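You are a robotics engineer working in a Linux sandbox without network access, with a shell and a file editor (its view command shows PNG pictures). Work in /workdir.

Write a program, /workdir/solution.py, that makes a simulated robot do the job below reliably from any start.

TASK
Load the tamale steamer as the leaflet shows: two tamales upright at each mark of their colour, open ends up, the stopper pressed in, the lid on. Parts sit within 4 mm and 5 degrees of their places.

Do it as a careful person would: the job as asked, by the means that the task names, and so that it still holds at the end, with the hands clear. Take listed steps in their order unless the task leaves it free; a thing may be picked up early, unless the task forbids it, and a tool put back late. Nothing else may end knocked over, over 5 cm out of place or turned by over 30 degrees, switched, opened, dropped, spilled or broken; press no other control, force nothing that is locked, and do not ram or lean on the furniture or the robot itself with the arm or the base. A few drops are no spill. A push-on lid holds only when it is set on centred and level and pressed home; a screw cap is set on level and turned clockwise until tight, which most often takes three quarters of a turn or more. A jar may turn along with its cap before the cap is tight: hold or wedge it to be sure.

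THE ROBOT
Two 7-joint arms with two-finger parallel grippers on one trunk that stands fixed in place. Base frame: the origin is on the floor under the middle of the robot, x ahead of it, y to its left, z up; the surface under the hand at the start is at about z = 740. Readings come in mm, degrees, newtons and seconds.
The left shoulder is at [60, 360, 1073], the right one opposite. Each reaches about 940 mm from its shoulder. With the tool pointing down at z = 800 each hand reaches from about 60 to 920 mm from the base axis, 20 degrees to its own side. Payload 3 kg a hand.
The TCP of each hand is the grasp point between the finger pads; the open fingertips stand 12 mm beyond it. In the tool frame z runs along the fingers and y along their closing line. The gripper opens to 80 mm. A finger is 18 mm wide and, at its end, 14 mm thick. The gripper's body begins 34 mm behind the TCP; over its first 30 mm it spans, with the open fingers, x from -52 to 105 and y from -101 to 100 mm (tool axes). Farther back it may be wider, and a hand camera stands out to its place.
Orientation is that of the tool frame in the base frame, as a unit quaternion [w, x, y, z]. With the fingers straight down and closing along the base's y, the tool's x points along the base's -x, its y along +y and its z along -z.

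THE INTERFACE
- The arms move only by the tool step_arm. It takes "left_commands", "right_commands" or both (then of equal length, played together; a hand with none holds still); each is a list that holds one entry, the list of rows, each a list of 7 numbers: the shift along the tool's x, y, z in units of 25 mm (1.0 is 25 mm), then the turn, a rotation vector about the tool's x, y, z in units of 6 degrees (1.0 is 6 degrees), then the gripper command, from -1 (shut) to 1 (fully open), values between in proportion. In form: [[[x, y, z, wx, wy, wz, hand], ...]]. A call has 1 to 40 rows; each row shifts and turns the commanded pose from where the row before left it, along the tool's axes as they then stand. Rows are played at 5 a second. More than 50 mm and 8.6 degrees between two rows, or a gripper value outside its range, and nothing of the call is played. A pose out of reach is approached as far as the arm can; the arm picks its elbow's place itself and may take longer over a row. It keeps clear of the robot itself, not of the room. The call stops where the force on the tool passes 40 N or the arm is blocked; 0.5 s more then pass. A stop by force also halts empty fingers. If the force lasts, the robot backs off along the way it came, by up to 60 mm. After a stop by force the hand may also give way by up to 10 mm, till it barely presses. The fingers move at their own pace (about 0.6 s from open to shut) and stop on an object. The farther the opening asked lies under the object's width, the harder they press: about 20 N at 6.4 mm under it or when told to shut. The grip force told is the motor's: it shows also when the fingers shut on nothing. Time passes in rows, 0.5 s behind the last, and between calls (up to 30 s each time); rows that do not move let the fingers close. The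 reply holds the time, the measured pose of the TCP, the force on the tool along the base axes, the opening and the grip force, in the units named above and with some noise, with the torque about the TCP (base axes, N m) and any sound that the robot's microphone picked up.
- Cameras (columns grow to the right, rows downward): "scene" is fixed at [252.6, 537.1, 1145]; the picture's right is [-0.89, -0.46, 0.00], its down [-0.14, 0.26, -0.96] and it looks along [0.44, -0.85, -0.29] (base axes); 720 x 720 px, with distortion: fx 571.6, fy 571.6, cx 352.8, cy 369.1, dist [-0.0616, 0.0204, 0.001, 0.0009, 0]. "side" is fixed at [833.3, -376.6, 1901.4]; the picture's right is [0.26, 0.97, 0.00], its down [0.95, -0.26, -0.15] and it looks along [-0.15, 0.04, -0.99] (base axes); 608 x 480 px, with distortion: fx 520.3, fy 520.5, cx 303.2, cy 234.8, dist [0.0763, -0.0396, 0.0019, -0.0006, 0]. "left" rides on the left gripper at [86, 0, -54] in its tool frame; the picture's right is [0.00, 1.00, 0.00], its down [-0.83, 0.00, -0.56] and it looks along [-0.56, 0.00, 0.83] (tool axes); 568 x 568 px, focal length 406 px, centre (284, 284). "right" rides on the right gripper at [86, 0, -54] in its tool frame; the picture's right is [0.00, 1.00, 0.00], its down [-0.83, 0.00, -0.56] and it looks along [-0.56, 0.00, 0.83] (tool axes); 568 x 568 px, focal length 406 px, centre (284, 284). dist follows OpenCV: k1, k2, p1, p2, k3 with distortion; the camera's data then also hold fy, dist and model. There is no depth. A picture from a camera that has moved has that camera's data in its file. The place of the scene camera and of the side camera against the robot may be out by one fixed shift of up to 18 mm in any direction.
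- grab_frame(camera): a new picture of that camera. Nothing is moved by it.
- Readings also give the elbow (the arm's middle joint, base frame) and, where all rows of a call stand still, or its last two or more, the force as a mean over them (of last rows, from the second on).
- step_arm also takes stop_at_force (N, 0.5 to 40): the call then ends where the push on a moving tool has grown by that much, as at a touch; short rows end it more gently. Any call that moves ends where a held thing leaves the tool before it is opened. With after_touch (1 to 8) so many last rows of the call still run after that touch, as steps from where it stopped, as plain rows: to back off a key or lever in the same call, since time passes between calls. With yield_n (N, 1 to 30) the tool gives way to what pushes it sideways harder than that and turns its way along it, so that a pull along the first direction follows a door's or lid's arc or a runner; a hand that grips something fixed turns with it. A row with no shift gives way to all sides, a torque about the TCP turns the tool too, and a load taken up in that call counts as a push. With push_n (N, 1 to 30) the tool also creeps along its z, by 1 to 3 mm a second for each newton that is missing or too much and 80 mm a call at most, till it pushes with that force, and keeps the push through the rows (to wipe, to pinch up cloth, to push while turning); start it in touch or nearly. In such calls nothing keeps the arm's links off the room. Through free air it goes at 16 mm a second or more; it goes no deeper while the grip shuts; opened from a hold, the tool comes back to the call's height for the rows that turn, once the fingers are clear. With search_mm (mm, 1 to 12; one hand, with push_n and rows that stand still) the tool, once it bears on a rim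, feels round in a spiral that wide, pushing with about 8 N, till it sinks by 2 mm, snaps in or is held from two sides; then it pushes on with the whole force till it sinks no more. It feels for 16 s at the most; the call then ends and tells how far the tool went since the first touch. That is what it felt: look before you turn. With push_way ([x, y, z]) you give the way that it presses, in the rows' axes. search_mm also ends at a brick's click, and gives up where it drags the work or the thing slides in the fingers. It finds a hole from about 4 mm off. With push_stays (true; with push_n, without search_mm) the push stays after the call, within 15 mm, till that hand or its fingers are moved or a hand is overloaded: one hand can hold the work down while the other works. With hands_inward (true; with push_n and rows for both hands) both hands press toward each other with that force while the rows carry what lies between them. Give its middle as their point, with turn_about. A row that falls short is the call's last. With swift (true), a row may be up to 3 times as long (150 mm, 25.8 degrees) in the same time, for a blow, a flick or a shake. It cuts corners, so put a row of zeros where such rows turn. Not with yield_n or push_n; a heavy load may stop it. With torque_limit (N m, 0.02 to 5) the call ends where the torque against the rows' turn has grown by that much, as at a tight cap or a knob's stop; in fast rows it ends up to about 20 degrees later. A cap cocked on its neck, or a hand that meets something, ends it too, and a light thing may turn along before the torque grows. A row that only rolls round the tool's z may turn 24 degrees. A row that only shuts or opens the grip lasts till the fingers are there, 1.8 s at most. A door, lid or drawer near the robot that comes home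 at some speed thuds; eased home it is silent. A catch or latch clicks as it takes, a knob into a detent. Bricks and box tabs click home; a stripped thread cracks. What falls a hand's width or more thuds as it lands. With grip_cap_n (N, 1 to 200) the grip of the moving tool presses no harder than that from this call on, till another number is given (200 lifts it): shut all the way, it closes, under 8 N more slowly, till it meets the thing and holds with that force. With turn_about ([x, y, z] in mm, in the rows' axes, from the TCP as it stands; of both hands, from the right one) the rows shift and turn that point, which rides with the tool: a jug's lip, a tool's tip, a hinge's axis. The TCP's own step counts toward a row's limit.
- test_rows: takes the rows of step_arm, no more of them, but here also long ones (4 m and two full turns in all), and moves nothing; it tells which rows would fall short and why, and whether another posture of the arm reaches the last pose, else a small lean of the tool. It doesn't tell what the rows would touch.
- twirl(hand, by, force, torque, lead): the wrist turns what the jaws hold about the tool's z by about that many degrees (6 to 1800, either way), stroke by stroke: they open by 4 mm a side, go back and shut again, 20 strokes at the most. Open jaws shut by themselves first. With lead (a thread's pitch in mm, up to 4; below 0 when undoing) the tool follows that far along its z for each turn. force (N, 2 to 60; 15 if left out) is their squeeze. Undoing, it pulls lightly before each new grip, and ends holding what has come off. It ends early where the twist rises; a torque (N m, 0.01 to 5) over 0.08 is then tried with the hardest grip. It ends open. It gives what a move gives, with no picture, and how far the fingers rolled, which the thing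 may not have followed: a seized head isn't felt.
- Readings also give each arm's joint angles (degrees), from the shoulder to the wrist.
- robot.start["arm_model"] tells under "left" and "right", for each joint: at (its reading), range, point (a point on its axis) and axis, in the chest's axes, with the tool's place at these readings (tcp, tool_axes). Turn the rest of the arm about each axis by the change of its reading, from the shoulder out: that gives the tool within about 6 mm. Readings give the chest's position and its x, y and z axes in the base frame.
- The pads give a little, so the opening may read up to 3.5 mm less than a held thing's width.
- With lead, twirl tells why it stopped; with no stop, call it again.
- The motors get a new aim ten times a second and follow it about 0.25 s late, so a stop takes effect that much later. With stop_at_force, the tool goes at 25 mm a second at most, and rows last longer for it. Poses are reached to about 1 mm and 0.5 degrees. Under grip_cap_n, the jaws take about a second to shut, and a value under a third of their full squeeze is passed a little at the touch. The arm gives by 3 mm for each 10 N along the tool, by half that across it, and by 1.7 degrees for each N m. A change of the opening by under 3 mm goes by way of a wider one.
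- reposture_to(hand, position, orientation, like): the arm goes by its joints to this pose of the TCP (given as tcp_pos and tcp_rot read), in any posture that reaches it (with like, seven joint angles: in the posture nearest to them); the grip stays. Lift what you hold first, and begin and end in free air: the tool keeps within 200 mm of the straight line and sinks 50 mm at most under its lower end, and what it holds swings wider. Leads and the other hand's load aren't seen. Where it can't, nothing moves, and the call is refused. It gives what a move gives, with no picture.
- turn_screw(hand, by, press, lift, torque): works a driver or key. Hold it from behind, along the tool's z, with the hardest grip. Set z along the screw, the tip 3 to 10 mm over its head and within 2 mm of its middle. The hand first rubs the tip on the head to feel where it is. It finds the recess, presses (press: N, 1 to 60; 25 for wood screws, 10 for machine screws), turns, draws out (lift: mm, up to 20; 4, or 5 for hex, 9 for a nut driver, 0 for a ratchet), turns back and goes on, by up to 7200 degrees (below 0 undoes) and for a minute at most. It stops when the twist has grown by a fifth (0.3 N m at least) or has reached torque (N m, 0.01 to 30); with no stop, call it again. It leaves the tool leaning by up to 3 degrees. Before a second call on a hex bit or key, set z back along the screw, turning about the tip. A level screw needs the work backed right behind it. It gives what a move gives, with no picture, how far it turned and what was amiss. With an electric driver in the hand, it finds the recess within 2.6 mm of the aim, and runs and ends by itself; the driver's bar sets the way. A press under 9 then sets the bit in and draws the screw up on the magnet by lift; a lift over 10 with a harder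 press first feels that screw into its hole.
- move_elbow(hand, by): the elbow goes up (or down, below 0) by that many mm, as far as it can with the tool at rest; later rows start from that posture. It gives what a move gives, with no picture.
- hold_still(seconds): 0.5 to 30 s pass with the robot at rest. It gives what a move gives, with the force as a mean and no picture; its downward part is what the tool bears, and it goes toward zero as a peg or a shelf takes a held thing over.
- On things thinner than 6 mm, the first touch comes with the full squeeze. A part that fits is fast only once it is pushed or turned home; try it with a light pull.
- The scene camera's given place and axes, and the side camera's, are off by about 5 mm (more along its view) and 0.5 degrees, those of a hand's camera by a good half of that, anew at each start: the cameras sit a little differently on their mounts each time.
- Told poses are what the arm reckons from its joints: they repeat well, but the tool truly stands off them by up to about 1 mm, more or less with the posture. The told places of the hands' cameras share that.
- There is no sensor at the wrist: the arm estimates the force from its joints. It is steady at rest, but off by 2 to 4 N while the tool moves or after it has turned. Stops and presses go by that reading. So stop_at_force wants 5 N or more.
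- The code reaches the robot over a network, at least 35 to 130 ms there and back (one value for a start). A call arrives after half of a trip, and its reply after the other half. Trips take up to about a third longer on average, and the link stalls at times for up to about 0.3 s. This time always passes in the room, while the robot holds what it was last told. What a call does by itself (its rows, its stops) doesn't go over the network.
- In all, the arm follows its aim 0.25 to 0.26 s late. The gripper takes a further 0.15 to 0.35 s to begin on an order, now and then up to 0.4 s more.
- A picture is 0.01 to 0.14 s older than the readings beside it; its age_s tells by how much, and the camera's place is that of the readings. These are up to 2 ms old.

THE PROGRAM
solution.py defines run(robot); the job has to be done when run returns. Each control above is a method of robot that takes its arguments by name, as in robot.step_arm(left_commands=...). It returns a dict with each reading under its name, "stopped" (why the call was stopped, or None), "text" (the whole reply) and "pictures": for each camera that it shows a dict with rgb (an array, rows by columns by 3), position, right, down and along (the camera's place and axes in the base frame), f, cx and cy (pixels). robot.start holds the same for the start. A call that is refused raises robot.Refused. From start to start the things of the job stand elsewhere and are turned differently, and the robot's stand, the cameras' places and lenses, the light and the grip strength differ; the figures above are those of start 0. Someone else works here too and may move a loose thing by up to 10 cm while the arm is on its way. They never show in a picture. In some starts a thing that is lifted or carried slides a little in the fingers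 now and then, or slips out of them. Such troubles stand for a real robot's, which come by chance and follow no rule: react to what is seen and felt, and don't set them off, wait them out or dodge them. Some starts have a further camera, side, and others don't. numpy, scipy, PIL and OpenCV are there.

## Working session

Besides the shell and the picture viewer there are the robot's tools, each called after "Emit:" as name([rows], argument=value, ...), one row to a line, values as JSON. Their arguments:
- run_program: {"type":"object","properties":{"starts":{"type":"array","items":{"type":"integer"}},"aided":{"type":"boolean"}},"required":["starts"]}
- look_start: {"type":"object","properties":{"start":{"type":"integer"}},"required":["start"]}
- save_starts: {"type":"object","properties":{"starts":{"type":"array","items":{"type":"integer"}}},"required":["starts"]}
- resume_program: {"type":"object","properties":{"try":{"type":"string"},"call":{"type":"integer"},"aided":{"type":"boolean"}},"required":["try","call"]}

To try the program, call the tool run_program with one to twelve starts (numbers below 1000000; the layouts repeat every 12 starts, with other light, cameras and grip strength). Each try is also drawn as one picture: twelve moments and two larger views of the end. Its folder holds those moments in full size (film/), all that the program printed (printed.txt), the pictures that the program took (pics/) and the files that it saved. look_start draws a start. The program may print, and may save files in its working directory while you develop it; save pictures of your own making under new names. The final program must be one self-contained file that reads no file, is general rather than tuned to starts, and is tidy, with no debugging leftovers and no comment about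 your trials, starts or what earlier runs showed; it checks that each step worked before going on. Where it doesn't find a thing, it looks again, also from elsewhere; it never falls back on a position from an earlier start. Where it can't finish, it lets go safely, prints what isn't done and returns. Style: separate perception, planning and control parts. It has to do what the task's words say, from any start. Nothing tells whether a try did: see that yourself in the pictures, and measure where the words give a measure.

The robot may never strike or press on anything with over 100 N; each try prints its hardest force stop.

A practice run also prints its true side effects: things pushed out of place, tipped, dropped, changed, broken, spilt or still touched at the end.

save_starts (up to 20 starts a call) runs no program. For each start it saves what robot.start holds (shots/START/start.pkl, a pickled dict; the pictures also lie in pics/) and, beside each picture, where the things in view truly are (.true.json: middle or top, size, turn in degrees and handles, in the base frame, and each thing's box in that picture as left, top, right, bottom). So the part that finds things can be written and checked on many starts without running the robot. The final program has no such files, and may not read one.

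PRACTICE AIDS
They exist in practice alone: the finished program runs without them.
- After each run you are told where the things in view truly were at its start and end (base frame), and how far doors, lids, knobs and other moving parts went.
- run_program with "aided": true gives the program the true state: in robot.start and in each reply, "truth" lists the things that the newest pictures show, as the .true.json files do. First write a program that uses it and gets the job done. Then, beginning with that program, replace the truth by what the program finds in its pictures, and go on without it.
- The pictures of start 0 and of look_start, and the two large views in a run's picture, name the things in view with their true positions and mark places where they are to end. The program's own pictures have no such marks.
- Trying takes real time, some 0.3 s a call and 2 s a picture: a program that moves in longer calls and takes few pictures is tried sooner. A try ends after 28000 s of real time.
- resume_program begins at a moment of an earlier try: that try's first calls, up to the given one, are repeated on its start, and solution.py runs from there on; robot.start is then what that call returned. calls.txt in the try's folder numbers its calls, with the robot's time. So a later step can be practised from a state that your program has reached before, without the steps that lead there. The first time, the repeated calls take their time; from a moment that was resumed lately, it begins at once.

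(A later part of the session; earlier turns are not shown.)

```bash
cd /workdir; wc -l src/*; cat build.sh; cat src/70_job.py
```

```text
   130 src/10_geometry.py
   113 src/20_parts.py
   254 src/30_view.py
   382 src/40_find.py
   492 src/50_plan.py
   163 src/60_control.py
   514 src/70_job.py
    97 src/90_dev.py
  2145 total
#!/bin/sh
# build.sh [final] : concatenates src/ into solution.py
cd /workdir; if [ "$1" = final ]; then cat src/[0-8]*.py > solution.py; else cat src/[0-9]*.py $1 > solution.py; fi; python3 -m py_compile solution.py && wc -l solution.py
# ======================================================================================
# Looking
# ======================================================================================

SURE = {"stopper": 0.75, "disc": 0.7, "tamale": 0.66, "divider": 0.66}
VIEW_DISTANCE = {"stopper": 200, "disc": 310, "tamale": 220, "divider": 270}
# How a held part may shift and turn between the pads, in the hand's axes.
SLIDE, SLIDE_ALONG = vec(5, 1, 5, 1, 6, 1), vec(0, 1, 5, 1, 0, 0)

# How a seated part is looked for, how much of its outline must show, and how high it may seem.
Check = namedtuple("Check", "spread reach support height")
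CHECKS = {"stopper": Check(vec(3, 3, 5, 0, 0, 0), 14, 0.5, 4), "disc": Check(vec(5, 5, 8, 5, 5, 0), 10, 0.55, 11),
          "divider": Check(vec(3, 3, 3, 0, 0, 3), 6, 0.55, 4), "tamale": Check(vec(5, 5, 0, 0, 0, 6), 9, 0.69, 4)}
# How far a part may sit from its place, in mm and degrees; the first tries must do better.
TOLERANCE = vec(4, 5)


class Lookout:
    """Points the hand cameras at the things and keeps their poses up to date."""

    def __init__(self, scene, arms):
        self.scene, self.arms, self.pot = scene, arms, scene.pot
        self.marks, self.pot_in_doubt = {}, False

    def look(self, side, hand, for_loose_parts=False):
        self.arms[OTHER[side]].park()
        view = self.arms[side].look(hand)
        if for_loose_parts and self.pot.pose:
            view.hide_behind(self.scene.distances_from_steamer)
        return view

    def survey(self):
        scene = self.scene
        self.find_dividers()
        views = [self.look("right", hand) for hand in SEARCH_POSES["right"][:3]]
        self.pot.pose = find_pot(views[1]) or self.search(self.pot)
        scene.tray.part, scene.tray.pose = find_tray(views[0]) or (None, None)
        scene.leaflet.pose = scene.tray.pose and leaflet_behind(scene.tray, self.pot)
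        for thing in scene.tamales:
            thing.pose = self.pick_out(thing, views[0])
        for thing in (scene.stopper, scene.rack, scene.lid):
            thing.pose = self.pick_out(thing, views[2]) or self.pick_out(thing, views[1])
        self.calibrate()

    def find_dividers(self):
        wide, narrow = self.scene.wide, self.scene.narrow
        self.arms["left"].park()
        for hand in SEARCH_POSES["left"]:
            view = self.look("left", hand)
            for thing in (narrow, wide):
                thing.pose = thing.pose or self.pick_out(thing, view)
            if narrow.pose and wide.pose:
                middle = at_height((narrow.pose.p + wide.pose.p) / 2, TABLE)
                self.scene.holder.pose = upright(middle, narrow.pose.yaw)
                return

    def calibrate(self):
        """Views of the empty pot from several sides fix its place and the right camera's mount."""
        above = at_height(self.pot.pose.p, 1025)
        views = [self.look("right", Pose(above - heading(yaw) * back, tool_axes(yaw)))
                 for yaw, back in ((160, 20), (80, 20), (0, 50))]
        found = fit(views, POT.shape + POT_FILLER + POT_FLOOR, self.pot.pose,
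                    vec(30, 30, 2, 0, 0, 30), 12, calibrate=True)
        if found.support < 0.6:
            raise Trouble("the pot's outline doesn't match the pictures")
        right = self.arms["right"]
        self.pot.pose, right.camera = found.pose, right.camera._replace(mount=views[0].mount)
        self.marks = dict(zip((GREEN_TAMALE.name, CORN_TAMALE.name), read_marks(views, found.pose)))

    def pick_out(self, thing, view):
        """The thing's pose in a picture, leaving aside others of its kind that are known."""
        if thing is self.pot:
            return find_pot(view, thing.pose)
        if thing.part.name not in view.finds:
            view.finds[thing.part.name] = find_all(thing.part, view, SURE[thing.part.kind])
        twins = [twin.pose.p for twin in self.scene.twins(thing) if twin.pose]
        poses = [pose for _, pose in view.finds[thing.part.name]
                 if self.scene.could_be(thing, pose) and all(apart(pose.p, twin) > 25 for twin in twins)]
        if thing.pose and twins:
            poses.sort(key=lambda pose: apart(pose.p, thing.pose.p))
        return poses[0] if poses else None

    def search(self, thing):
        """Looks over the table for a thing, beginning where it was last seen."""
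        for side in nearer_hand_first(thing):
            hands = SEARCH_POSES[side]
            for hand in sorted(hands, key=lambda h: apart(h.p, thing.pose.p)) if thing.pose else hands:
                found = self.pick_out(thing, self.look(side, hand, thing is not self.pot))
                if found:
                    return found
        raise Trouble(f"the {thing.part.name} is nowhere to be seen")

    def search_round(self, thing):
        """Looks from three sides round the place where a part was last seen; it may lie askew."""
        views = []
        for yaw in (60, -20, 140):
            views.append(self.close_view(thing, around(yaw, 20), 100))
            self.follow_neighbours(thing, views[-1], 220)
            if found := self.pick_out(thing, views[-1]):
                return found
        score, pose = self.make_out_askew(thing, views, 200)
        return pose if score > SURE[thing.part.kind] - 0.1 else None

    def make_out_askew(self, thing, views, radius):
        """Confidence and pose of a part that rests on the table or on other things, at any angle."""
        distances = partial(self.scene.distances, ignore=thing, hollow=True)
        finds = [refine(thing.part, views, guess, spread=ANY_POSE)
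                 for guess in guess_any_pose(thing.part, views, thing.pose.p, radius, distances)]
        if thing.part.top and self.scene.over_pot(thing.pose, radius):
            finds += find_in_pot(thing.part, views, self.pot.pose, distances)
        if thing.part.kind == "divider":
            finds = [find for find in finds if shows_its_face(find[1], views)]
        return surest(find for find in finds if self.scene.could_rest(thing, find[1]))

    def make_out(self, thing, views, pose):
        """Confidence and pose of a part near a pose, leaving that level only for good reason."""
        deep = thing.part.top and self.scene.over_pot(pose) and pose.tilt < 40 and pose.p[2] < TABLE + 100
        part = as_seen_in_pot(thing.part) if deep else thing.part
        if deep and pose.tilt < 5:
            pose = upright(at_height(pose.p, TABLE + TAMALE_SEAT[2]), pose.yaw)
        as_before = refine(part, views, pose)
        free = refine(part, views, as_before[1], 5, ANY_POSE)
        askew = abs(wrap(pose.tilt, 90)) > 2
        return free if len(views) > 1 and free[0] > as_before[0] + (0 if askew else 0.08) else as_before

    def close_view(self, thing, yaws, farther=0):
        """A picture of the place where a thing is thought to be, by a hand that gets there."""
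        levels = (130, 190) if self.scene.over_pot(thing.pose, 15) else (15, 52)
        target = at_height(thing.pose.p, TABLE + np.clip(thing.pose.p[2] - TABLE, *levels))
        for side in nearer_hand_first(thing):
            distance = VIEW_DISTANCE[thing.part.kind] + farther * (levels[0] < 100)
            if hand := self.arms[side].planner.viewpoint(thing, target, distance, yaws):
                return self.look(side, hand, True)
        raise Trouble("neither hand gets a view of it")

    def locate(self, thing):
        """Takes close looks at a part from two sides, following it if it has moved."""
        sure, last_known = SURE[thing.part.kind], thing.pose
        for attempt in range(4):
            expected = thing.pose = thing.pose or self.search(thing)
            first, second = viewing_yaws(thing)
            view = self.close_view(thing, around(first, 30)[:7])
            score, pose = self.make_out(thing, [view], expected)
            pose = pose if score > sure - 0.15 * (attempt > 0) else self.pick_out(thing, view)
            thing.pose = pose or expected
            if pose and apart(pose.p, expected.p) > 40 and attempt == 0:
                continue
            if pose:
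                yaws = [yaw for yaw in around(second, 30) if abs(wrap(yaw - hand_yaw(view.hand))) > 35]
                views = [self.close_view(thing, yaws), view]
                score, pose = self.make_out(thing, views, pose)
                if score < sure:
                    score, pose = surest([(score, pose), self.make_out_askew(thing, views, 60)])
                if score > sure - 0.08:
                    thing.pose = pose
                    self.follow_neighbours(thing, views[0], 130)
                    return views
            thing.pose, last_known = last_known or thing.pose, None
            thing.pose = self.search_round(thing) or self.search(thing)
        raise Trouble("it can't be made out")

    def follow_neighbours(self, thing, view, radius):
        """Updates the loose parts round a thing that aren't seen where they were."""
        for other in self.scene.parts:
            if other is thing or other.seated or not other.pose or apart(other.pose.p, thing.pose.p) > radius:
                continue
            there = fit([view], other.part.shape, other.pose, ON_SURFACE / 15, 4)
            if there.seen > 0.8 and there.support < 0.5:
                other.pose = self.pick_out(other, view) or other.pose

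    def look_into_pot(self):
        """A picture from straight above the pot; notes if it or a tamale in it has shifted."""
        distance = 425 if self.arms["right"].thing else 355
        for _ in range(3):
            view = self.look("right", aim_camera(self.pot.pose.p, distance, tool_axes(120, -30), 4.3))
            before, seen = self.pot.pose, find_pot(view, self.pot.pose)
            self.pot.pose = seen or self.search(self.pot)
            for thing in self.scene.parts:
                if thing.seated:
                    thing.pose = self.pot.pose * before.inverse() * thing.pose
            if seen and apart(seen.p, before.p) < 15:
                self.pot_in_doubt = False
                for tamale in self.scene.tamales:
                    if tamale.seated:
                        self.judge(tamale, view)
                return view
        raise Trouble("the pot can't be made out")

    def confirm_pot(self, view, shape, support, spread=vec(3, 3, 1, 0, 0, 0)):
        """The pot's pose as this picture has it, which must agree with what is known."""
        found = fit([view], shape, self.pot.pose, spread, 10)
        if found.support < support or norm(found.pose.p - self.pot.pose.p) > 5.5:
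            self.pot_in_doubt = True
            raise Trouble("the pot isn't where it was")
        return found.pose

    def view_from_the_side(self):
        """The left camera's picture of what hangs over the pot, registered on the pot's rim."""
        target, right = self.pot.pose.p + Z * (POT_HEIGHT + 45), self.arms["right"]
        view = self.arms["left"].look(aim_camera(target, 340, tool_axes(-68, 44), 3))
        view.eye += self.pot.pose.p - self.confirm_pot(view, POT.shape, 0.3, vec(5, 5, 5, 0, 0, 0)).p
        view.hide_hand(right.pose, right.gap)
        return view

    def measure_grip(self, arm, views, least=0.45, spread=SLIDE):
        """Finds how the held thing really sits in the fingers."""
        found = best_fit(fit(views, arm.thing.part.shape, arm.pose * arm.grip, spread, reach, arm.pose)
                         for reach in (8, 24))
        if found.support < least:
            raise Trouble(f"the {arm.thing.part.name} can't be made out in the hand")
        arm.thing.pose, arm.grip = found.pose, arm.pose.inverse() * found.pose

    def inspect(self, thing):
        """Looks whether a part is in its place."""
        seat = self.scene.seat_of(thing)
        if thing.part is STOPPER:
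            view = self.look("right", seat * Pose((-45, 0, 56), tool_axes(0, 35)))
        elif thing.part is LID:
            view = self.look("right", aim_camera(seat.p, 290, tool_axes(60), 8))
        else:
            view = self.look_into_pot()
        return self.judge(thing, view)

    def judge(self, thing, view):
        """Notes whether a part is in its place; tells whether it shows there or close by."""
        seat, check = self.scene.seat_of(thing), CHECKS[thing.part.kind]
        guesses = [seat] + [seat + shift for shift in ring(5.0, count=6) if thing.part.kind == "tamale"]
        found = best_fit(fit([view], thing.part.top or thing.part.shape, guess, check.spread, check.reach)
                         for guess in guesses)
        shows = found.support * knob_share(thing.part, [view], found.pose) > check.support
        tolerance = TOLERANCE if thing.seated or thing.troubles > 4 else TOLERANCE - 0.7
        thing.seated = thing.snapped or (shows and found.pose.p[2] - seat.p[2] < check.height
                                         and alike(found.pose.at_height(seat.p[2]), seat, *tolerance))
        if shows:
            thing.pose = found.pose
        return shows


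# ======================================================================================
# The job
# ======================================================================================

MOST_TROUBLES, MOST_MOVES = 9, 30


class Job:
    """The leaflet's steps, each checked by sight and repeated if it went wrong."""

    def __init__(self, robot):
        self.mishaps, self.scene, readings = (Trouble, robot.Refused), Scene(), dict(robot.start)
        self.arms = {side: Arm(robot, side, readings, self.scene) for side in OTHER}
        self.left, self.right = self.arms["left"], self.arms["right"]
        self.planners = {side: arm.planner for side, arm in self.arms.items()}
        self.lookout = Lookout(self.scene, self.arms)

    def survey(self):
        for _ in range(3):
            try:
                self.lookout.survey()
                return True
            except self.mishaps as trouble:
                print(f"Looking round: {trouble}.")
                self.make_safe()
        return False

    def load_all(self):
        while (thing := self.scene.next_part()) and thing.troubles < MOST_TROUBLES and thing.moves < MOST_MOVES:
            try:
                thing.moves += 1
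                self.load(thing)
            except self.mishaps as trouble:
                print(f"Loading the {thing.part.name}: {trouble}.")
                thing.troubles += 1
                self.make_safe(keep_divider=thing.troubles % 3 > 0)

    def load(self, thing):
        """Brings a part one move nearer to its place, or into it."""
        thing.seat = thing.seat or self.free_seat(thing)
        if thing not in (self.left.thing, self.right.thing):
            self.take(thing)
        if self.left.thing:
            self.hand_over()
        if self.right.thing:
            if self.lookout.pot_in_doubt:
                self.lookout.look_into_pot()
            {"stopper": self.press_in, "tamale": self.stand_in_pot}.get(thing.part.kind, self.lower_into_pot)()
            self.lookout.inspect(thing)
            if not thing.seated:
                raise Trouble("it doesn't sit in its place")

    def free_seat(self, thing):
        taken = [twin.seat.p for twin in self.scene.twins(thing) if twin.seat]
        return next(seat for seat in tamale_seats(self.lookout.marks[thing.part.name])
                    if all(apart(seat.p, other) > 1 for other in taken))

    def make_safe(self, keep_divider=False):
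        """Sets down what the hands hold and takes them clear."""
        for arm, _ in product((self.left, self.right), range(2)):
            with suppress(*self.mishaps):
                in_pot = self.scene.over_pot(arm.pose)
                if arm.thing is None and arm.opening == 0:
                    arm.release(4 if in_pot else 16)
                if arm.pose.p[2] < 1000:
                    arm.rise(1015 - arm.pose.p[2] if in_pot else 50, stride=12)
                if arm.thing and not (keep_divider and arm.thing.part.kind == "divider"):
                    self.set_down(arm, nearest_rest(arm.thing.pose))
                arm.park()

    # ---- Getting a part into the hand --------------------------------------------------

    def take(self, thing):
        """Grips a part and keeps it if it is ready for loading; else sets it down more handily."""
        scene, lookout = self.scene, self.lookout
        if self.right.twisted():
            self.right.park()
        stands_near_seat = False
        if thing.moves > 1 and scene.over_pot(thing.pose, 95):
            lookout.pot_in_doubt = True
            with suppress(Trouble):
                stands_near_seat = lookout.inspect(thing) and thing.part.kind == "tamale"
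            if thing.seated:
                return
        if not stands_near_seat:
            lookout.locate(thing)
        from_pot = scene.over_pot(thing.pose, 10)
        if lookout.pot_in_doubt and not from_pot:
            lookout.look_into_pot()
        move, grasp = choose_move(self.planners, thing)
        if move is None:
            (self.take_out_neighbour if scene.over_pot(thing.pose) else self.drag)(thing)
            return
        self.pick(self.arms[move.side], thing, grasp)
        lookout.pot_in_doubt = from_pot
        if move.tilt is not READY:
            self.set_down(self.arms[move.side], move.tilt)
        elif thing.part.kind != "divider" and (from_pot or scene.amiss(thing)):
            self.set_down(self.arms[move.side], 0)

    def reach_down(self, arm, grasp):
        """Brings the fingers down to a grasp, feeling for anything in their way."""
        self.arms[OTHER[arm.side]].park()
        arm.opening = grasp.opening
        arm.travel(grasp.hand + Z * 45)
        if arm.feel(grasp.hand, 8) > 3:
            raise Trouble("the fingers met something on their way down")
        arm.settle(grasp.hand)
        if grasp.probe:
            arm.feel(grasp.hand - Z * grasp.probe, 6, stride=1)

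    def pick(self, arm, thing, grasp):
        arm.planner.failed.append(grasp.hand)
        self.reach_down(arm, grasp)
        arm.close_on(thing, grasp.widths)
        arm.planner.failed.clear()
        hemmed_in = self.scene.over_pot(thing.pose) or thing.part.kind == "divider"
        arm.rise(max(50, 1020 - arm.pose.p[2]) if hemmed_in else 50, stride=15)

    def set_down(self, arm, tilt):
        """Rests the held thing on a free spot of the table, its axis at the given tilt if it can."""
        tried = []
        for hand in choose_resting_places(self.planners, arm.side, arm.thing, arm.grip, tilt):
            if any(apart(hand.p, spot) < 70 for spot in tried):
                continue
            arm.travel(hand + Z * 35)
            if arm.feel(hand + Z * 8, 7) < 5 or len(tried) == 2:
                arm.feel(hand - Z * 8, 5, stride=2)
                arm.release(12 if arm.thing.part.kind == "divider" else 30)
                arm.withdraw(45, 45)
                return
            tried.append(hand.p)
            arm.rise(50)
        raise Trouble("there is no room to set it down")

    def take_out_neighbour(self, thing):
        """Makes room for the fingers beside a thing in the pot."""
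        for other in self.scene.tamales_beside(thing):
            if grasp := choose_move(self.planners, other)[1]:
                other.seated = False
                self.pick(self.right, other, grasp)
                self.set_down(self.right, 0)
                return
        raise Trouble("it lies in the pot where no hand can grip it")

    def drag(self, thing):
        """Draws a thing that no hand can grip into the open, with shut fingertips on its top."""
        side, grasp, shift = choose_drag(self.planners, self.scene, thing)
        if side is None:
            raise Trouble("it lies where no hand can grip it")
        arm = self.arms[side]
        self.reach_down(arm, grasp)
        stroke = np.concatenate([arm.pose.R.T @ unit(shift) * 4, np.zeros(3)])
        arm.play([STILL] * 5 + [stroke] * round(norm(shift) / 4 + 1), push_n=8,
                 push_way=(-arm.pose.R[2]).tolist())
        arm.withdraw(35, 35)

    def hand_over(self):
        """The left hand presents a part, and the right hand takes it as loading needs it."""
        left, right, thing = self.left, self.right, self.left.thing
        grasp = self.present_disc() if thing.part.kind == "disc" else self.present_divider()
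        hand, right.opening = grasp.hand, grasp.opening
        right.move(*right.planner.line(right.pose, hand * Pose((60, 0, -35))), hand * Pose(Z * -25))
        if right.feel(hand, 8) > 3:
            raise Trouble("the fingers met its edge")
        right.settle(hand)
        right.close_on(thing, grasp.widths)
        left.release(30 if left.gap < 10 else 14)
        left.withdraw(90, 10)

    def present_divider(self):
        """Holds out a divider with its top edge free; returns the grasp for the right hand."""
        left, right = self.left, self.right
        left.grip = max((left.grip, left.grip.turned(Z * 180)), key=lambda grip: grip.R[2] @ (X - Y))
        by_its_end = left.gap < PLATE_WIDTHS[1]
        meeting, grip = END_HANDOVER if by_its_end else FLAT_HANDOVER
        left.travel(meeting * left.grip.inverse(), rest=2)
        if by_its_end:
            view = right.look(aim_camera(meeting.apply(X * 25), 280, tool_axes(meeting.yaw + 108, 20)))
            view.hide_hand(left.pose, left.gap)
            self.lookout.measure_grip(left, [view], 0.6)
        return Grasp(left.thing.pose * grip, 30, PLATE_WIDTHS)

    def present_disc(self):
        """Holds out a rack or lid with its knob free; returns the grasp for the right hand."""
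        left, thing, facing = self.left, self.left.thing, tool_axes(90, 90)
        left.travel(DISC_HANDOVER * Pose(-left.grip.p), rest=2)
        views = [self.right.look(aim_camera(thing.pose.p, 330, tool_axes(yaw, 35))) for yaw in (115, 75)]
        self.lookout.measure_grip(left, views, 0.55, ANY_POSE)
        height, opening, widths = KNOB_GRIPS[thing.part.name]
        square = turn(np.degrees(np.cross(thing.pose.R[:, 2], facing[:, 2]))) @ facing
        return Grasp(Pose(thing.pose.apply(Z * height), square), opening, widths)

    # ---- Putting the held part in its place --------------------------------------------

    def press_in(self):
        """Sets the stopper into the filler and presses until it snaps home."""
        arm, pot = self.right, self.scene.pot.pose
        thing, outward = arm.thing, -pot.R[:, 0]
        hands = [seating_pose(pot.apply(thing.seat.p), arm.grip, pot.yaw + swing) for swing in (0, 15, -15, 28, -28)]
        hand = next((hand for hand in hands if arm.planner.model.solve(hand)), hands[0])
        arm.travel(hand + outward * 60 + Z * 45)
        arm.move(hand + outward * 8 + Z * 26, rest=2)
        view = arm.look()
        self.lookout.measure_grip(arm, [view], spread=SLIDE * vec(1, 1, 1, 0, 0, 0))
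        seat = self.lookout.confirm_pot(view, POT_FILLER, 0.5).apply(thing.seat.p)
        hand = seating_pose(seat, arm.grip, hand_yaw(hand))
        arm.move(hand + Z * 17, rest=1)
        arm.settle(hand + Z * 17)
        try:
            for force in (11, 21, 31):
                arm.feel(hand - Z * 15, force, stride=1.5)
                thing.snapped = "snap" in arm.readings["text"]
                if thing.snapped:
                    break
                arm.settle(hand.at_height(arm.pose.p[2] + 1))
        finally:
            arm.release(14)
        arm.move(hand + outward * 45 + Z * 45)

    def lower_into_pot(self):
        """Lowers the rack, a divider or the lid as far as the hand can follow, and lets go."""
        arm, thing = self.right, self.right.thing
        seat, rim = self.scene.seat_of(thing), self.scene.pot.pose.p[2] + POT_HEIGHT
        yaw = seat.yaw + 55 * (thing.part.kind == "disc")
        above = Z * (rim + 22 - seat.p[2] - thing.skin[:, 2].min())
        for _ in range(3):
            arm.travel(seating_pose(seat.p, arm.grip, yaw) + above, rest=2)
            self.lookout.measure_grip(arm, [self.lookout.view_from_the_side(), arm.look()], 0.35)
            hand = seating_pose(seat.p, arm.grip, yaw)
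            arm.move(hand + above - Z * 14, stride=8, rest=1)
            arm.settle(hand + above - Z * 14)
            if thing.part is LID:
                short = arm.feel(hand - Z * 16, 18, stride=1.5) - 16
            else:
                short = arm.feel(hand + Z * (rim + 3.5 - hand.apply(PALM)[:, 2].min()), 7, stride=4)
            if short < 3:
                arm.release(14)
                arm.rise(30, stride=8)
                arm.rise(50)
                return
            arm.move(hand + above, stride=10)
        raise Trouble("it catches on the pot")

    def stand_in_pot(self):
        """Lowers a tamale at its mark until it stands on the rack."""
        arm, place = self.right, with_finger_room(self.right.thing.seat)
        seat = self.scene.pot.pose * place
        yaw = 90 + wrap(seat.yaw - 90, 180)
        for _ in range(2):
            view = arm.look(seating_pose(seat.p, arm.grip, yaw) + Z * 145)
            self.lookout.measure_grip(arm, [view], 0.3, SLIDE_ALONG)
            view.hide(arm.thing.pose.apply(arm.thing.skin))
            hand = seating_pose(self.lookout.confirm_pot(view, POT.shape, 0.4).apply(place.p), arm.grip, yaw)
            arm.move(hand + Z * 114, stride=12, rest=1)
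            arm.settle(hand + Z * 114)
            if arm.feel(hand + Z * 8, 7) < 2:
                break
            arm.move(hand + Z * 145, stride=10)
        else:
            raise Trouble("something is in its way")
        arm.settle(hand + Z * 8)
        arm.feel(hand - Z * 5, 5, stride=1.5)
        arm.settle(hand.at_height(arm.pose.p[2] + 0.7))
        arm.release(3.6)
        arm.move(hand + Z * 34, stride=6)
        arm.rise(50)


def run(robot):
    job = Job(robot)
    if job.survey():
        job.load_all()
    job.make_safe()
    undone = [thing.part.name for thing in job.scene.parts if not thing.seated]
    print(f"Not in place: {', '.join(undone)}." if undone else "The steamer is loaded.")
```

```bash
cd /workdir; cat src/40_find.py
```

```text
# ======================================================================================
# Perception: finding the parts
# ======================================================================================

CELL = 2.5
TABLE_GRID = np.stack(np.meshgrid(np.arange(230, 1035, CELL), np.arange(-980, 520, CELL), [0.0],
                                  indexing="ij"), -1)[:, :, 0]
USUAL_SHARE = {"green": 0.35, "warm": 0.85, "red": 0.5, "steel": 0.55, "blue": 0.4}
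ANY_POSE = vec(30, 30, 12, 15, 15, 30)


def plan_view(view, field, z):
    """A picture's field as seen straight from above on the level z."""
    points = TABLE_GRID + Z * z
    steep = np.linalg.norm(points - view.eye.p, axis=2) < 2.6 * (view.eye.p[2] - z)
    return view.sample(field * view.clear, points) * steep


def template(radius, inner, outer):
    """Kernel giving a field's mean over one region less its mean over another."""
    x, y = np.mgrid[-radius:radius + 1:CELL, -radius:radius + 1:CELL]
    inside = inner(x, y)
    around = outer(x, y) & ~inside
    return (inside / inside.sum() - around / around.sum()).astype(np.float32)


def disc_template(radius, margin):
    return template(CELL * np.ceil((radius + margin) / CELL), lambda x, y: np.hypot(x, y) < radius,
                    lambda x, y: np.hypot(x, y) < radius + margin)


def bar_template(half_length, half_width, yaw, margin=8):
    def within(extra):
        c, s, _ = heading(yaw)
        return lambda x, y: ((abs(c * x + s * y) < half_length + extra)
                             & (abs(c * y - s * x) < half_width + extra))

    radius = CELL * np.ceil(np.hypot(half_length + margin, half_width + margin) / CELL)
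    return template(radius, within(0), within(margin))


def peaks(view, field, z, kernels, least, count, spacing=30):
    """Places on the level z where a kernel answers best, each with that kernel's index."""
    plan = plan_view(view, field, z)
    answers = np.array([cv2.filter2D(plan, -1, kernel) for kernel in kernels])
    best, places = answers.max(0), []
    while len(places) < count and best.max() > least:
        i, j = np.unravel_index(best.argmax(), best.shape)
        places.append((TABLE_GRID[i, j] + Z * z, answers[:, i, j].argmax()))
        best[np.linalg.norm(TABLE_GRID - TABLE_GRID[i, j], axis=2) < spacing] = -np.inf
    return places


def blobs(mask, least_area):
    contours = cv2.findContours(mask.astype(np.uint8), cv2.RETR_EXTERNAL, cv2.CHAIN_APPROX_NONE)[0]
    return [c[:, 0].astype(np.float32) for c in contours if cv2.contourArea(c) > least_area]


def lying(position, yaw, roll=0.0):
    """Pose with the part's z axis level and pointing along yaw."""
    return Pose(position, turn(Z * (yaw - 90)) @ turn(X * -90) @ turn(Z * roll))


def wall_colours(view, centre, angles):
    """Redness and blueness inside the pot's wall at the marks' height, and where it shows."""
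    outward = np.array([heading(angle) for angle in angles])
    points = centre + outward * POT_BORE + Z * MARK_HEIGHT
    sight = points - view.eye.p
    shows = np.sum(sight * outward, 1) > 0.2 * np.linalg.norm(sight, axis=1)
    shows &= view.sample(view.clear, points) > 0.99
    return view.sample(view.redness, points), view.sample(view.blueness, points), shows


def find_pot(view, last=None):
    """The pot's pose, from its rim, the marks in its wall and its filler."""
    if last is not None:
        found = fit([view], POT.shape, last, vec(10, 10, 0.5, 0, 0, 5), 14)
        if found.support > 0.6 and fit([view], POT_MARKS, found.pose, np.zeros(6), 0).support > 0.4:
            return found.pose
    rim = template(105, lambda x, y: abs(np.hypot(x, y) - 100.5) < 3.5,
                   lambda x, y: abs(np.hypot(x, y) - 92) < 4)
    detail = np.clip(view.light - cv2.GaussianBlur(view.light, (0, 0), 8), -0.3, 0.3)
    for place, _ in peaks(view, detail, TABLE + POT_HEIGHT, [rim], 0.1, 3):
        found = fit([view], POT_RIM, Pose(at_height(place, TABLE)), vec(10, 10, 1, 0, 0, 0), 8)
        if found.support < 0.55 or found.seen < 0.6:
            continue
        angles = np.arange(0, 360, 2.0)
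        _, blueness, shows = wall_colours(view, found.pose.p, angles)
        phase = np.sum(shows * (blueness < 0.1) * np.exp(4j * np.radians(angles - 45)))
        options = [upright(found.pose.p, np.degrees(np.angle(phase)) / 4 + 90 * k) for k in range(4)]
        if last is None:
            guess = max(options, key=lambda pose: fit([view], POT_FILLER, pose, ON_SURFACE, 5).support)
        else:
            guess = min(options, key=lambda pose: abs(wrap(pose.yaw - last.yaw)))
        return fit([view], POT.shape, guess, ON_SURFACE, 6).pose
    return None


def read_marks(views, pot):
    """The diagonals of the pot that bear green marks, and those that bear yellow ones."""
    samples = [wall_colours(view, pot.p, pot.yaw + vec(*DIAGONALS)) for view in views]
    redness, _, shows = np.array(samples).transpose(1, 0, 2)
    order = np.argsort((redness * shows).sum(0) / np.maximum(shows.sum(0), 1))
    return sorted(DIAGONALS[i] for i in order[:2]), sorted(DIAGONALS[i] for i in order[2:])


def find_tray(view):
    """The blue tray as an obstacle, with its pose."""
    for blob in blobs(view.clear & (view.blueness - view.redness > 0.8), 4000):
        border = view.on_level(blob, TABLE + TRAY_RIM)[:, :2].astype(np.float32)
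        centre, size, yaw = cv2.minAreaRect(border)
        if min(size) > 180:
            half = vec(*size, TRAY_RIM) / 2
            rims = [Solid((half - 3) * side + half * Z, np.where(side, 3, half)) for side in (X, -X, Y, -Y)]
            return Part("tray", "fixture", "blue", [], rims), upright(at_height(centre, TABLE), yaw)
    return None


def leaflet_behind(tray, pot):
    """The leaflet's left foot: it leans back from just behind the tray, to the right of the pot."""
    ahead = tray.pose.R[0]
    extent = max(ahead @ rim.centre + abs(ahead) @ rim.half for rim in tray.part.solids)
    return Pose((tray.pose.p[0] + extent + 35, pot.pose.p[1] - 110, TABLE), turn(Y * 20))


def likeness(part, view):
    """How much each pixel has the part's colour; corn husk is a little yellower than the table."""
    if part.colour == "warm":
        return (0.4 + np.clip(-view.redness / 0.15, -0.2, 0.8)) * view.mask("warm")
    return view.mask(part.colour) * 1.0 if part.colour else 0.4 + 0.6 * view.mask("steel")


def guess_stopper(part, view):
    for blob in blobs(view.mask("red"), 60):
        pixel, radius = cv2.minEnclosingCircle(blob)
        centre = view.on_level(vec(*pixel), TABLE + 14)
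        if 11 < radius * view.depth(centre) / view.focal < 26:
            yield Pose(centre)
            yield Pose(centre, DOWN)
            yield from (lying(centre - Z * 0.7, yaw) for yaw in range(0, 360, 45))


def guess_disc(part, view):
    """The rack or the lid stands upright, or on its knob with one edge up."""
    rim, height = part.shape[-1].corners[-1], part.shape[0].corners[-1, 2]
    kernel = disc_template(norm(rim[:2]), 14)
    for place, _ in peaks(view, view.mask("steel"), TABLE + rim[2], [kernel], 0.3, 3, 80):
        yield Pose(at_height(place, TABLE))
        middle = view.on_level(view.project(place), TABLE + height - rim[2])
        for axis in (X * 180, *(heading(yaw) * 160 for yaw in range(0, 360, 45))):
            yield Pose(middle, turn(axis)) * Pose(Z * -rim[2])


def guess_tamale(part, view):
    field, yaws = likeness(part, view), range(0, 180, 12)
    for place, index in peaks(view, field, TABLE + 18, [bar_template(52, 20, y) for y in yaws], 0.2, 7):
        yield lying(place, yaws[index])
        yield lying(view.on_level(view.project(place), TABLE + 22), yaws[index], 90)
        middle = view.on_level(view.project(place), TABLE + 52)
        yield from (upright(middle, yaw) for yaw in (0, 60, 120))
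    for place, _ in peaks(view, field, TABLE + 97, [disc_template(15, 8)], 0.25, 2):
        yield from (upright(at_height(place, TABLE + 52), yaw) for yaw in (0, 60, 120))


def guess_divider(part, view):
    """A standing divider is guessed from the top edge of the blue one, a flat one by its colour."""
    for blob in blobs(view.mask("blue"), 300):
        polygon = cv2.approxPolyDP(cv2.convexHull(blob), 2.5, True)[:, 0]
        corners = view.on_level(polygon, TABLE + HOLDER_LEVEL + 40)
        for start, end in combinations(corners, 2):
            if abs(norm(end - start) - 185) < 25:
                blue = upright((start + end) / 2 - Z * 40, wrap(bearing(end - start), 180))
                if part is NARROW_DIVIDER:
                    yield blue
                elif refine(NARROW_DIVIDER, [view], blue)[0] > 0.6:
                    yield from (blue + blue.R[:, 1] * side * HOLDER_SPACING for side in (-1, 1))
    yaws = range(0, 180, 8)
    bars = [bar_template(94, 40, yaw, 12) for yaw in yaws]
    for place, index in peaks(view, view.blueness > 0.2, TABLE + 1, bars, 0.5, 3, 80):
        yield lying(place, yaws[index] + 90)


GUESSERS = {"stopper": guess_stopper, "disc": guess_disc, "tamale": guess_tamale,
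            "divider": guess_divider}


def colour_share(views, corners, colour):
    """How much of a convex body's visible silhouette has this colour."""
    inside = np.concatenate([
        view.colours[colour][view.cover(corners) & view.clear & (view.horizon > view.depth(corners).mean())]
        for view in views])
    return inside.mean() if len(inside) else 0.0


def knob_share(part, views, pose):
    """From 0 to 1: how plainly the knob or cap, where there should be one, shows in its colour."""
    colour, knob = {"disc": "black", "stopper": "red"}.get(part.kind), part.shape[0]
    views = [view for view in views if colour and turned_toward(view, knob, pose)]
    return min(1.0, 2 * colour_share(views, pose.apply(knob.corners), colour)) if views else 1.0


def band_contrast(part, view, pose, levels):
    """How much redder a tamale is at these levels along it than to either side of them."""
    toward = unit(pose.inverse().apply(view.eye.p) * vec(1, 1, 0))
    girth = part.shape[0].corners * vec(1, 1, 0)
    arcs = girth[girth @ toward > 0.7 * np.linalg.norm(girth, axis=1)] + np.reshape(levels, (-1, 1, 1)) * Z
    below, *band, above = (np.median(view.sample(view.redness, pose.apply(arcs + Z * dz)), axis=1)
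                           for dz in (-8, -2, 0, 2, 8))
    return np.mean(band, axis=0) - np.maximum(below, above)


def tamale_marks(part, views, pose):
    """From 0 to 1: how plainly the tie or the filling shows where this pose puts them."""
    tie = np.mean([band_contrast(part, view, pose, TAMALE_BAND)[0] for view in views]) / 0.025
    if tie < 1 and pose.tilt < 45:
        return max(tie, fit(views, part.top[:1], pose, vec(1, 1, 1, 0, 0, 0), 3).support ** 2)
    return np.clip(tie, 0, 1)


def shows_its_face(plate, views):
    """Seen edge on, a plate can't be told from any other straight edge."""
    return any(abs(unit(view.eye.p - plate.p) @ plate.R[:, 1]) > 0.3 for view in views)


def confidence(part, views, found):
    """From 0 to 1: how well a fitted pose explains the pictures."""
    pose = found.pose
    score = found.support * min(1.0, found.seen / (0.45 if part.kind in ("divider", "top") else 0.7))
    mirrors_table = part.kind == "disc" and 40 < pose.tilt < 140
    if part.colour and not mirrors_table:
        share = colour_share(views, pose.apply(part.shape[-1].corners), part.colour)
        score *= min(1.0, share / USUAL_SHARE[part.colour]) ** 2
    score *= knob_share(part, views, pose)
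    if part.kind == "divider" and pose.tilt > 55:
        score *= found.support
    if part.kind == "tamale" and score > 0.3:
        score *= (1 + tamale_marks(part, views, pose)) / 2
    return float(score) * (0.9 if part.kind in ("tamale", "disc") and pose.tilt > 145 else 1)


def second_guesses(part, views, pose):
    """Poses that a first fit is easily mistaken for."""
    if part.kind == "tamale":
        levels = np.arange(-24.0, 25.0)
        band = pose.apply(Z * levels[band_contrast(part, views[0], pose, levels).argmax()])
        for way in (pose.R, pose.turned(Y * 180).R):
            yield Pose(band - way[:, 2] * TAMALE_BAND, way)
    elif part.kind == "divider" and pose.tilt > 10:
        yield pose.turned(X * 180)
    elif part.kind == "disc" and pose.tilt > 10:
        whole = Piece(np.vstack([piece.corners for piece in part.shape]), BLUER)
        yield from (pose, fit(views, [whole], pose, ANY_POSE, 24).pose)
        if len(views) > 1:
            yield pose * Pose(Z * 2 * part.shape[-1].corners[-1, 2], DOWN)


def refine(part, views, guess, reach_mm=7.0, spread=NEAR_SURFACE):
    """Confidence and pose of a part near a guess, which tells how it rests."""
    if part.kind == "disc" and guess.tilt > 10:
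        spread = ANY_POSE
    if part.kind == "divider" and abs(guess.p[2] - TABLE - HOLDER_LEVEL) < 5:
        views = [view.without(guess.apply(HOLDER_SLOT)) for view in views]
    reach = np.clip(reach_mm * views[0].focal / views[0].depth(guess.p), 4, 24)
    fits = [fit(views, part.shape, guess, spread, reach)]
    for other in second_guesses(part, views, fits[0].pose) if fits[0].support > 0.3 else ():
        other = other if spread is ANY_POSE else other.at_height(guess.p[2])
        fits.append(fit(views, part.shape, other, spread, reach / 2))
    return surest((confidence(part, views, f), f.pose) for f in fits)


def surest(finds):
    return max(finds, key=lambda pair: pair[0], default=(0.0, None))


def find_all(part, view, least=0.55):
    """Confidence and pose of each part of this kind in a picture, the surest first."""
    found = []
    for guess in GUESSERS[part.kind](part, view):
        pixel = view.project(guess.p[None])
        if not any(score > 0.75 and read(view.cover(pose.apply(part.shape[-1].corners)), pixel)[0]
                   for score, pose in found if part.kind == "tamale"):
            found.append(refine(part, [view], guess))
    distinct = []
    for score, pose in sorted(found, key=lambda pair: -pair[0]):
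        beneath = view.on_level(view.project(pose.p), TABLE)
        lowest = min(pose.apply(piece.corners)[:, 2].min() for piece in part.shape)
        if score > least and abs(lowest - TABLE - 4) < 10 and all(apart(beneath, other) > 30 for _, _, other in distinct):
            distinct.append((score, pose, beneath))
    return [(score, pose) for score, pose, _ in distinct]


def as_seen_in_pot(part):
    return part._replace(kind="top", colour=None, shape=part.top)


def find_in_pot(part, views, pot, distances):
    """Confidences and poses for a tamale that stands or leans on the rack, found by its filling."""
    leans = [turn(heading(yaw) * tilt) for tilt in (12, 28) for yaw in range(0, 360, 60)] + [np.eye(3)]
    level = TABLE + RACK_TOP + 100
    for place, _ in peaks(views[0], views[0].mask("warm"), level, [disc_template(13, 9)], 0.15, 30, 20):
        if apart(place, pot.p) < POT_BORE - 10 and distances(place[None])[0] > 4:
            for lean, yaw in product(leans, (0, 60, 120)):
                guess = Pose(place, lean) * upright(Z * -49, yaw)
                if distances(guess.apply(np.outer((-40, 0), Z))).min() > 6:
                    yield refine(as_seen_in_pot(part), views, guess, spread=vec(6, 6, 3, 6, 6, 30))


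class Evidence:
    """A picture's edges and colours, laid out for rating thousands of poses of a part at once."""

    COMPASS = ring(1.0, count=16)[:, :2].astype(np.float32)

    def __init__(self, part, view):
        logs = np.log(cv2.GaussianBlur(view.rgb, (0, 0), 1.3) + 12) @ np.float32(OPPONENT.T)
        down, across = np.gradient(logs, axis=(0, 1))
        edges = np.stack([np.linalg.norm(across * c + down * s, axis=2) for c, s in self.COMPASS[:8]], -1)
        self.edges = np.clip((edges - 0.7 * np.roll(edges, 4, -1)) / 0.04 - 0.2, 0, 1)
        self.view, self.colour, self.horizon = view, likeness(part, view), view.horizon * view.clear
        self.wide_edges = self.edges

    def loosen(self, pixels):
        """Lets an edge count from this far away."""
        grown = cv2.dilate(self.edges, np.ones((2 * int(pixels / 2) + 1,) * 2, np.uint8))
        self.wide_edges = cv2.GaussianBlur(grown, (0, 0), pixels / 2)

    def cells(self, points):
        pixels = np.clip(np.rint(self.view.project(points)), 0, len(self.colour) - 1).astype(int)
        return pixels[..., 1], pixels[..., 0]

    def shown_colour(self, points):
        """Whether each point is open to view, and how much it has the part's colour there."""
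        cells = self.cells(points)
        shows = self.horizon[cells] + 6 > self.view.depth(points)
        return shows, self.colour[cells] * shows

    def rate(self, bodies):
        """How well each body, given by its corners, agrees with the picture."""
        pixels = np.float32(self.view.project(bodies))
        extreme = np.argmax(self.COMPASS @ pixels.transpose(0, 2, 1), axis=2)[..., None]
        corners, pixels = (np.take_along_axis(values, extreme, 1) for values in (bodies, pixels))
        sides, steps = (np.roll(values, -1, 1) - values for values in (corners, pixels))
        points = corners[:, :, None] + sides[:, :, None] * vec(1, 3, 5, 7)[:, None] / 8
        normal = np.rint(np.arctan2(-steps[..., :1], steps[..., 1:]) * 8 / np.pi).astype(int) % 8
        lengths = np.linalg.norm(steps, axis=2, keepdims=True) + 1e-6
        weights = self.shown_colour(points)[0] * lengths / (4 * lengths.sum(1, keepdims=True))
        on_edge = np.sum(weights * self.wide_edges[(*self.cells(points), normal)], (1, 2))
        inside = points + (bodies.mean(1)[:, None, None] - points) * vec(0.2, 0.6, 0.3, 0.5)[:, None]
        coloured = np.sum(weights * self.colour[self.cells(inside)], (1, 2))
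        return (on_edge + 0.1) * (coloured + 0.1) / (weights.sum((1, 2)) + 0.3) ** 2


def guess_any_pose(part, views, middle, radius, distances):
    """Likely poses of a part that may lie askew: random ones, of which the best are varied in turn."""
    chance, pictures = np.random.default_rng(0), [Evidence(part, view) for view in views]
    corners = part.shape[-1].corners
    corners = corners[::max(1, len(corners) // 70)]
    places = at_height(middle, TABLE + 110) + chance.uniform(-1, 1, (200000, 3)) * vec(radius, radius, 110)
    shows, colours = np.sum([picture.shown_colour(places) for picture in pictures], axis=0)
    odds = (colours / (shows + 0.5)) ** 6 * (distances(places) > -3) + 1e-9
    places = chance.choice(places, 30000, p=odds / odds.sum())
    turns = Rotation.random(len(places), chance).as_matrix()
    for scatter in (12, 10, 8, 6, 5, 4, 3, 2):
        cores = places[:, None] + 0.6 * corners[::len(corners) // 7] @ turns.transpose(0, 2, 1)
        free = np.minimum(distances(cores.reshape(-1, 3)).reshape(len(places), -1), cores[..., 2] - TABLE)
        ratings = np.exp(np.minimum(free + 2, 0).mean(1) / 2)
        for picture in pictures:
            picture.loosen(scatter)
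            for batch in np.array_split(np.arange(len(places)), len(places) // 1000 + 1):
                ratings[batch] *= picture.rate(corners @ turns[batch].transpose(0, 2, 1) + places[batch, None])
        order = np.argsort(-ratings)
        kinds = np.hstack([places / 16, abs(turns[:, :, 2]) * 3])[order].astype(int)
        best = order[np.sort(np.unique(kinds, axis=0, return_index=True)[1])[:2 * scatter ** 2]]
        leaders = [Pose(places[i], turns[i]) for i in best[:6]]
        parents = np.resize(best, 6000)
        changes = chance.normal(0, scatter / 2, (len(parents), 6))
        changes[:len(best)] = 0
        places = places[parents] + changes[:, :3]
        levers = [np.linalg.norm(np.cross(corners, axis), axis=1).max() for axis in np.eye(3)]
        turns = turns[parents] @ turn(np.degrees(changes[:, 3:] / levers))
    return leaders
```

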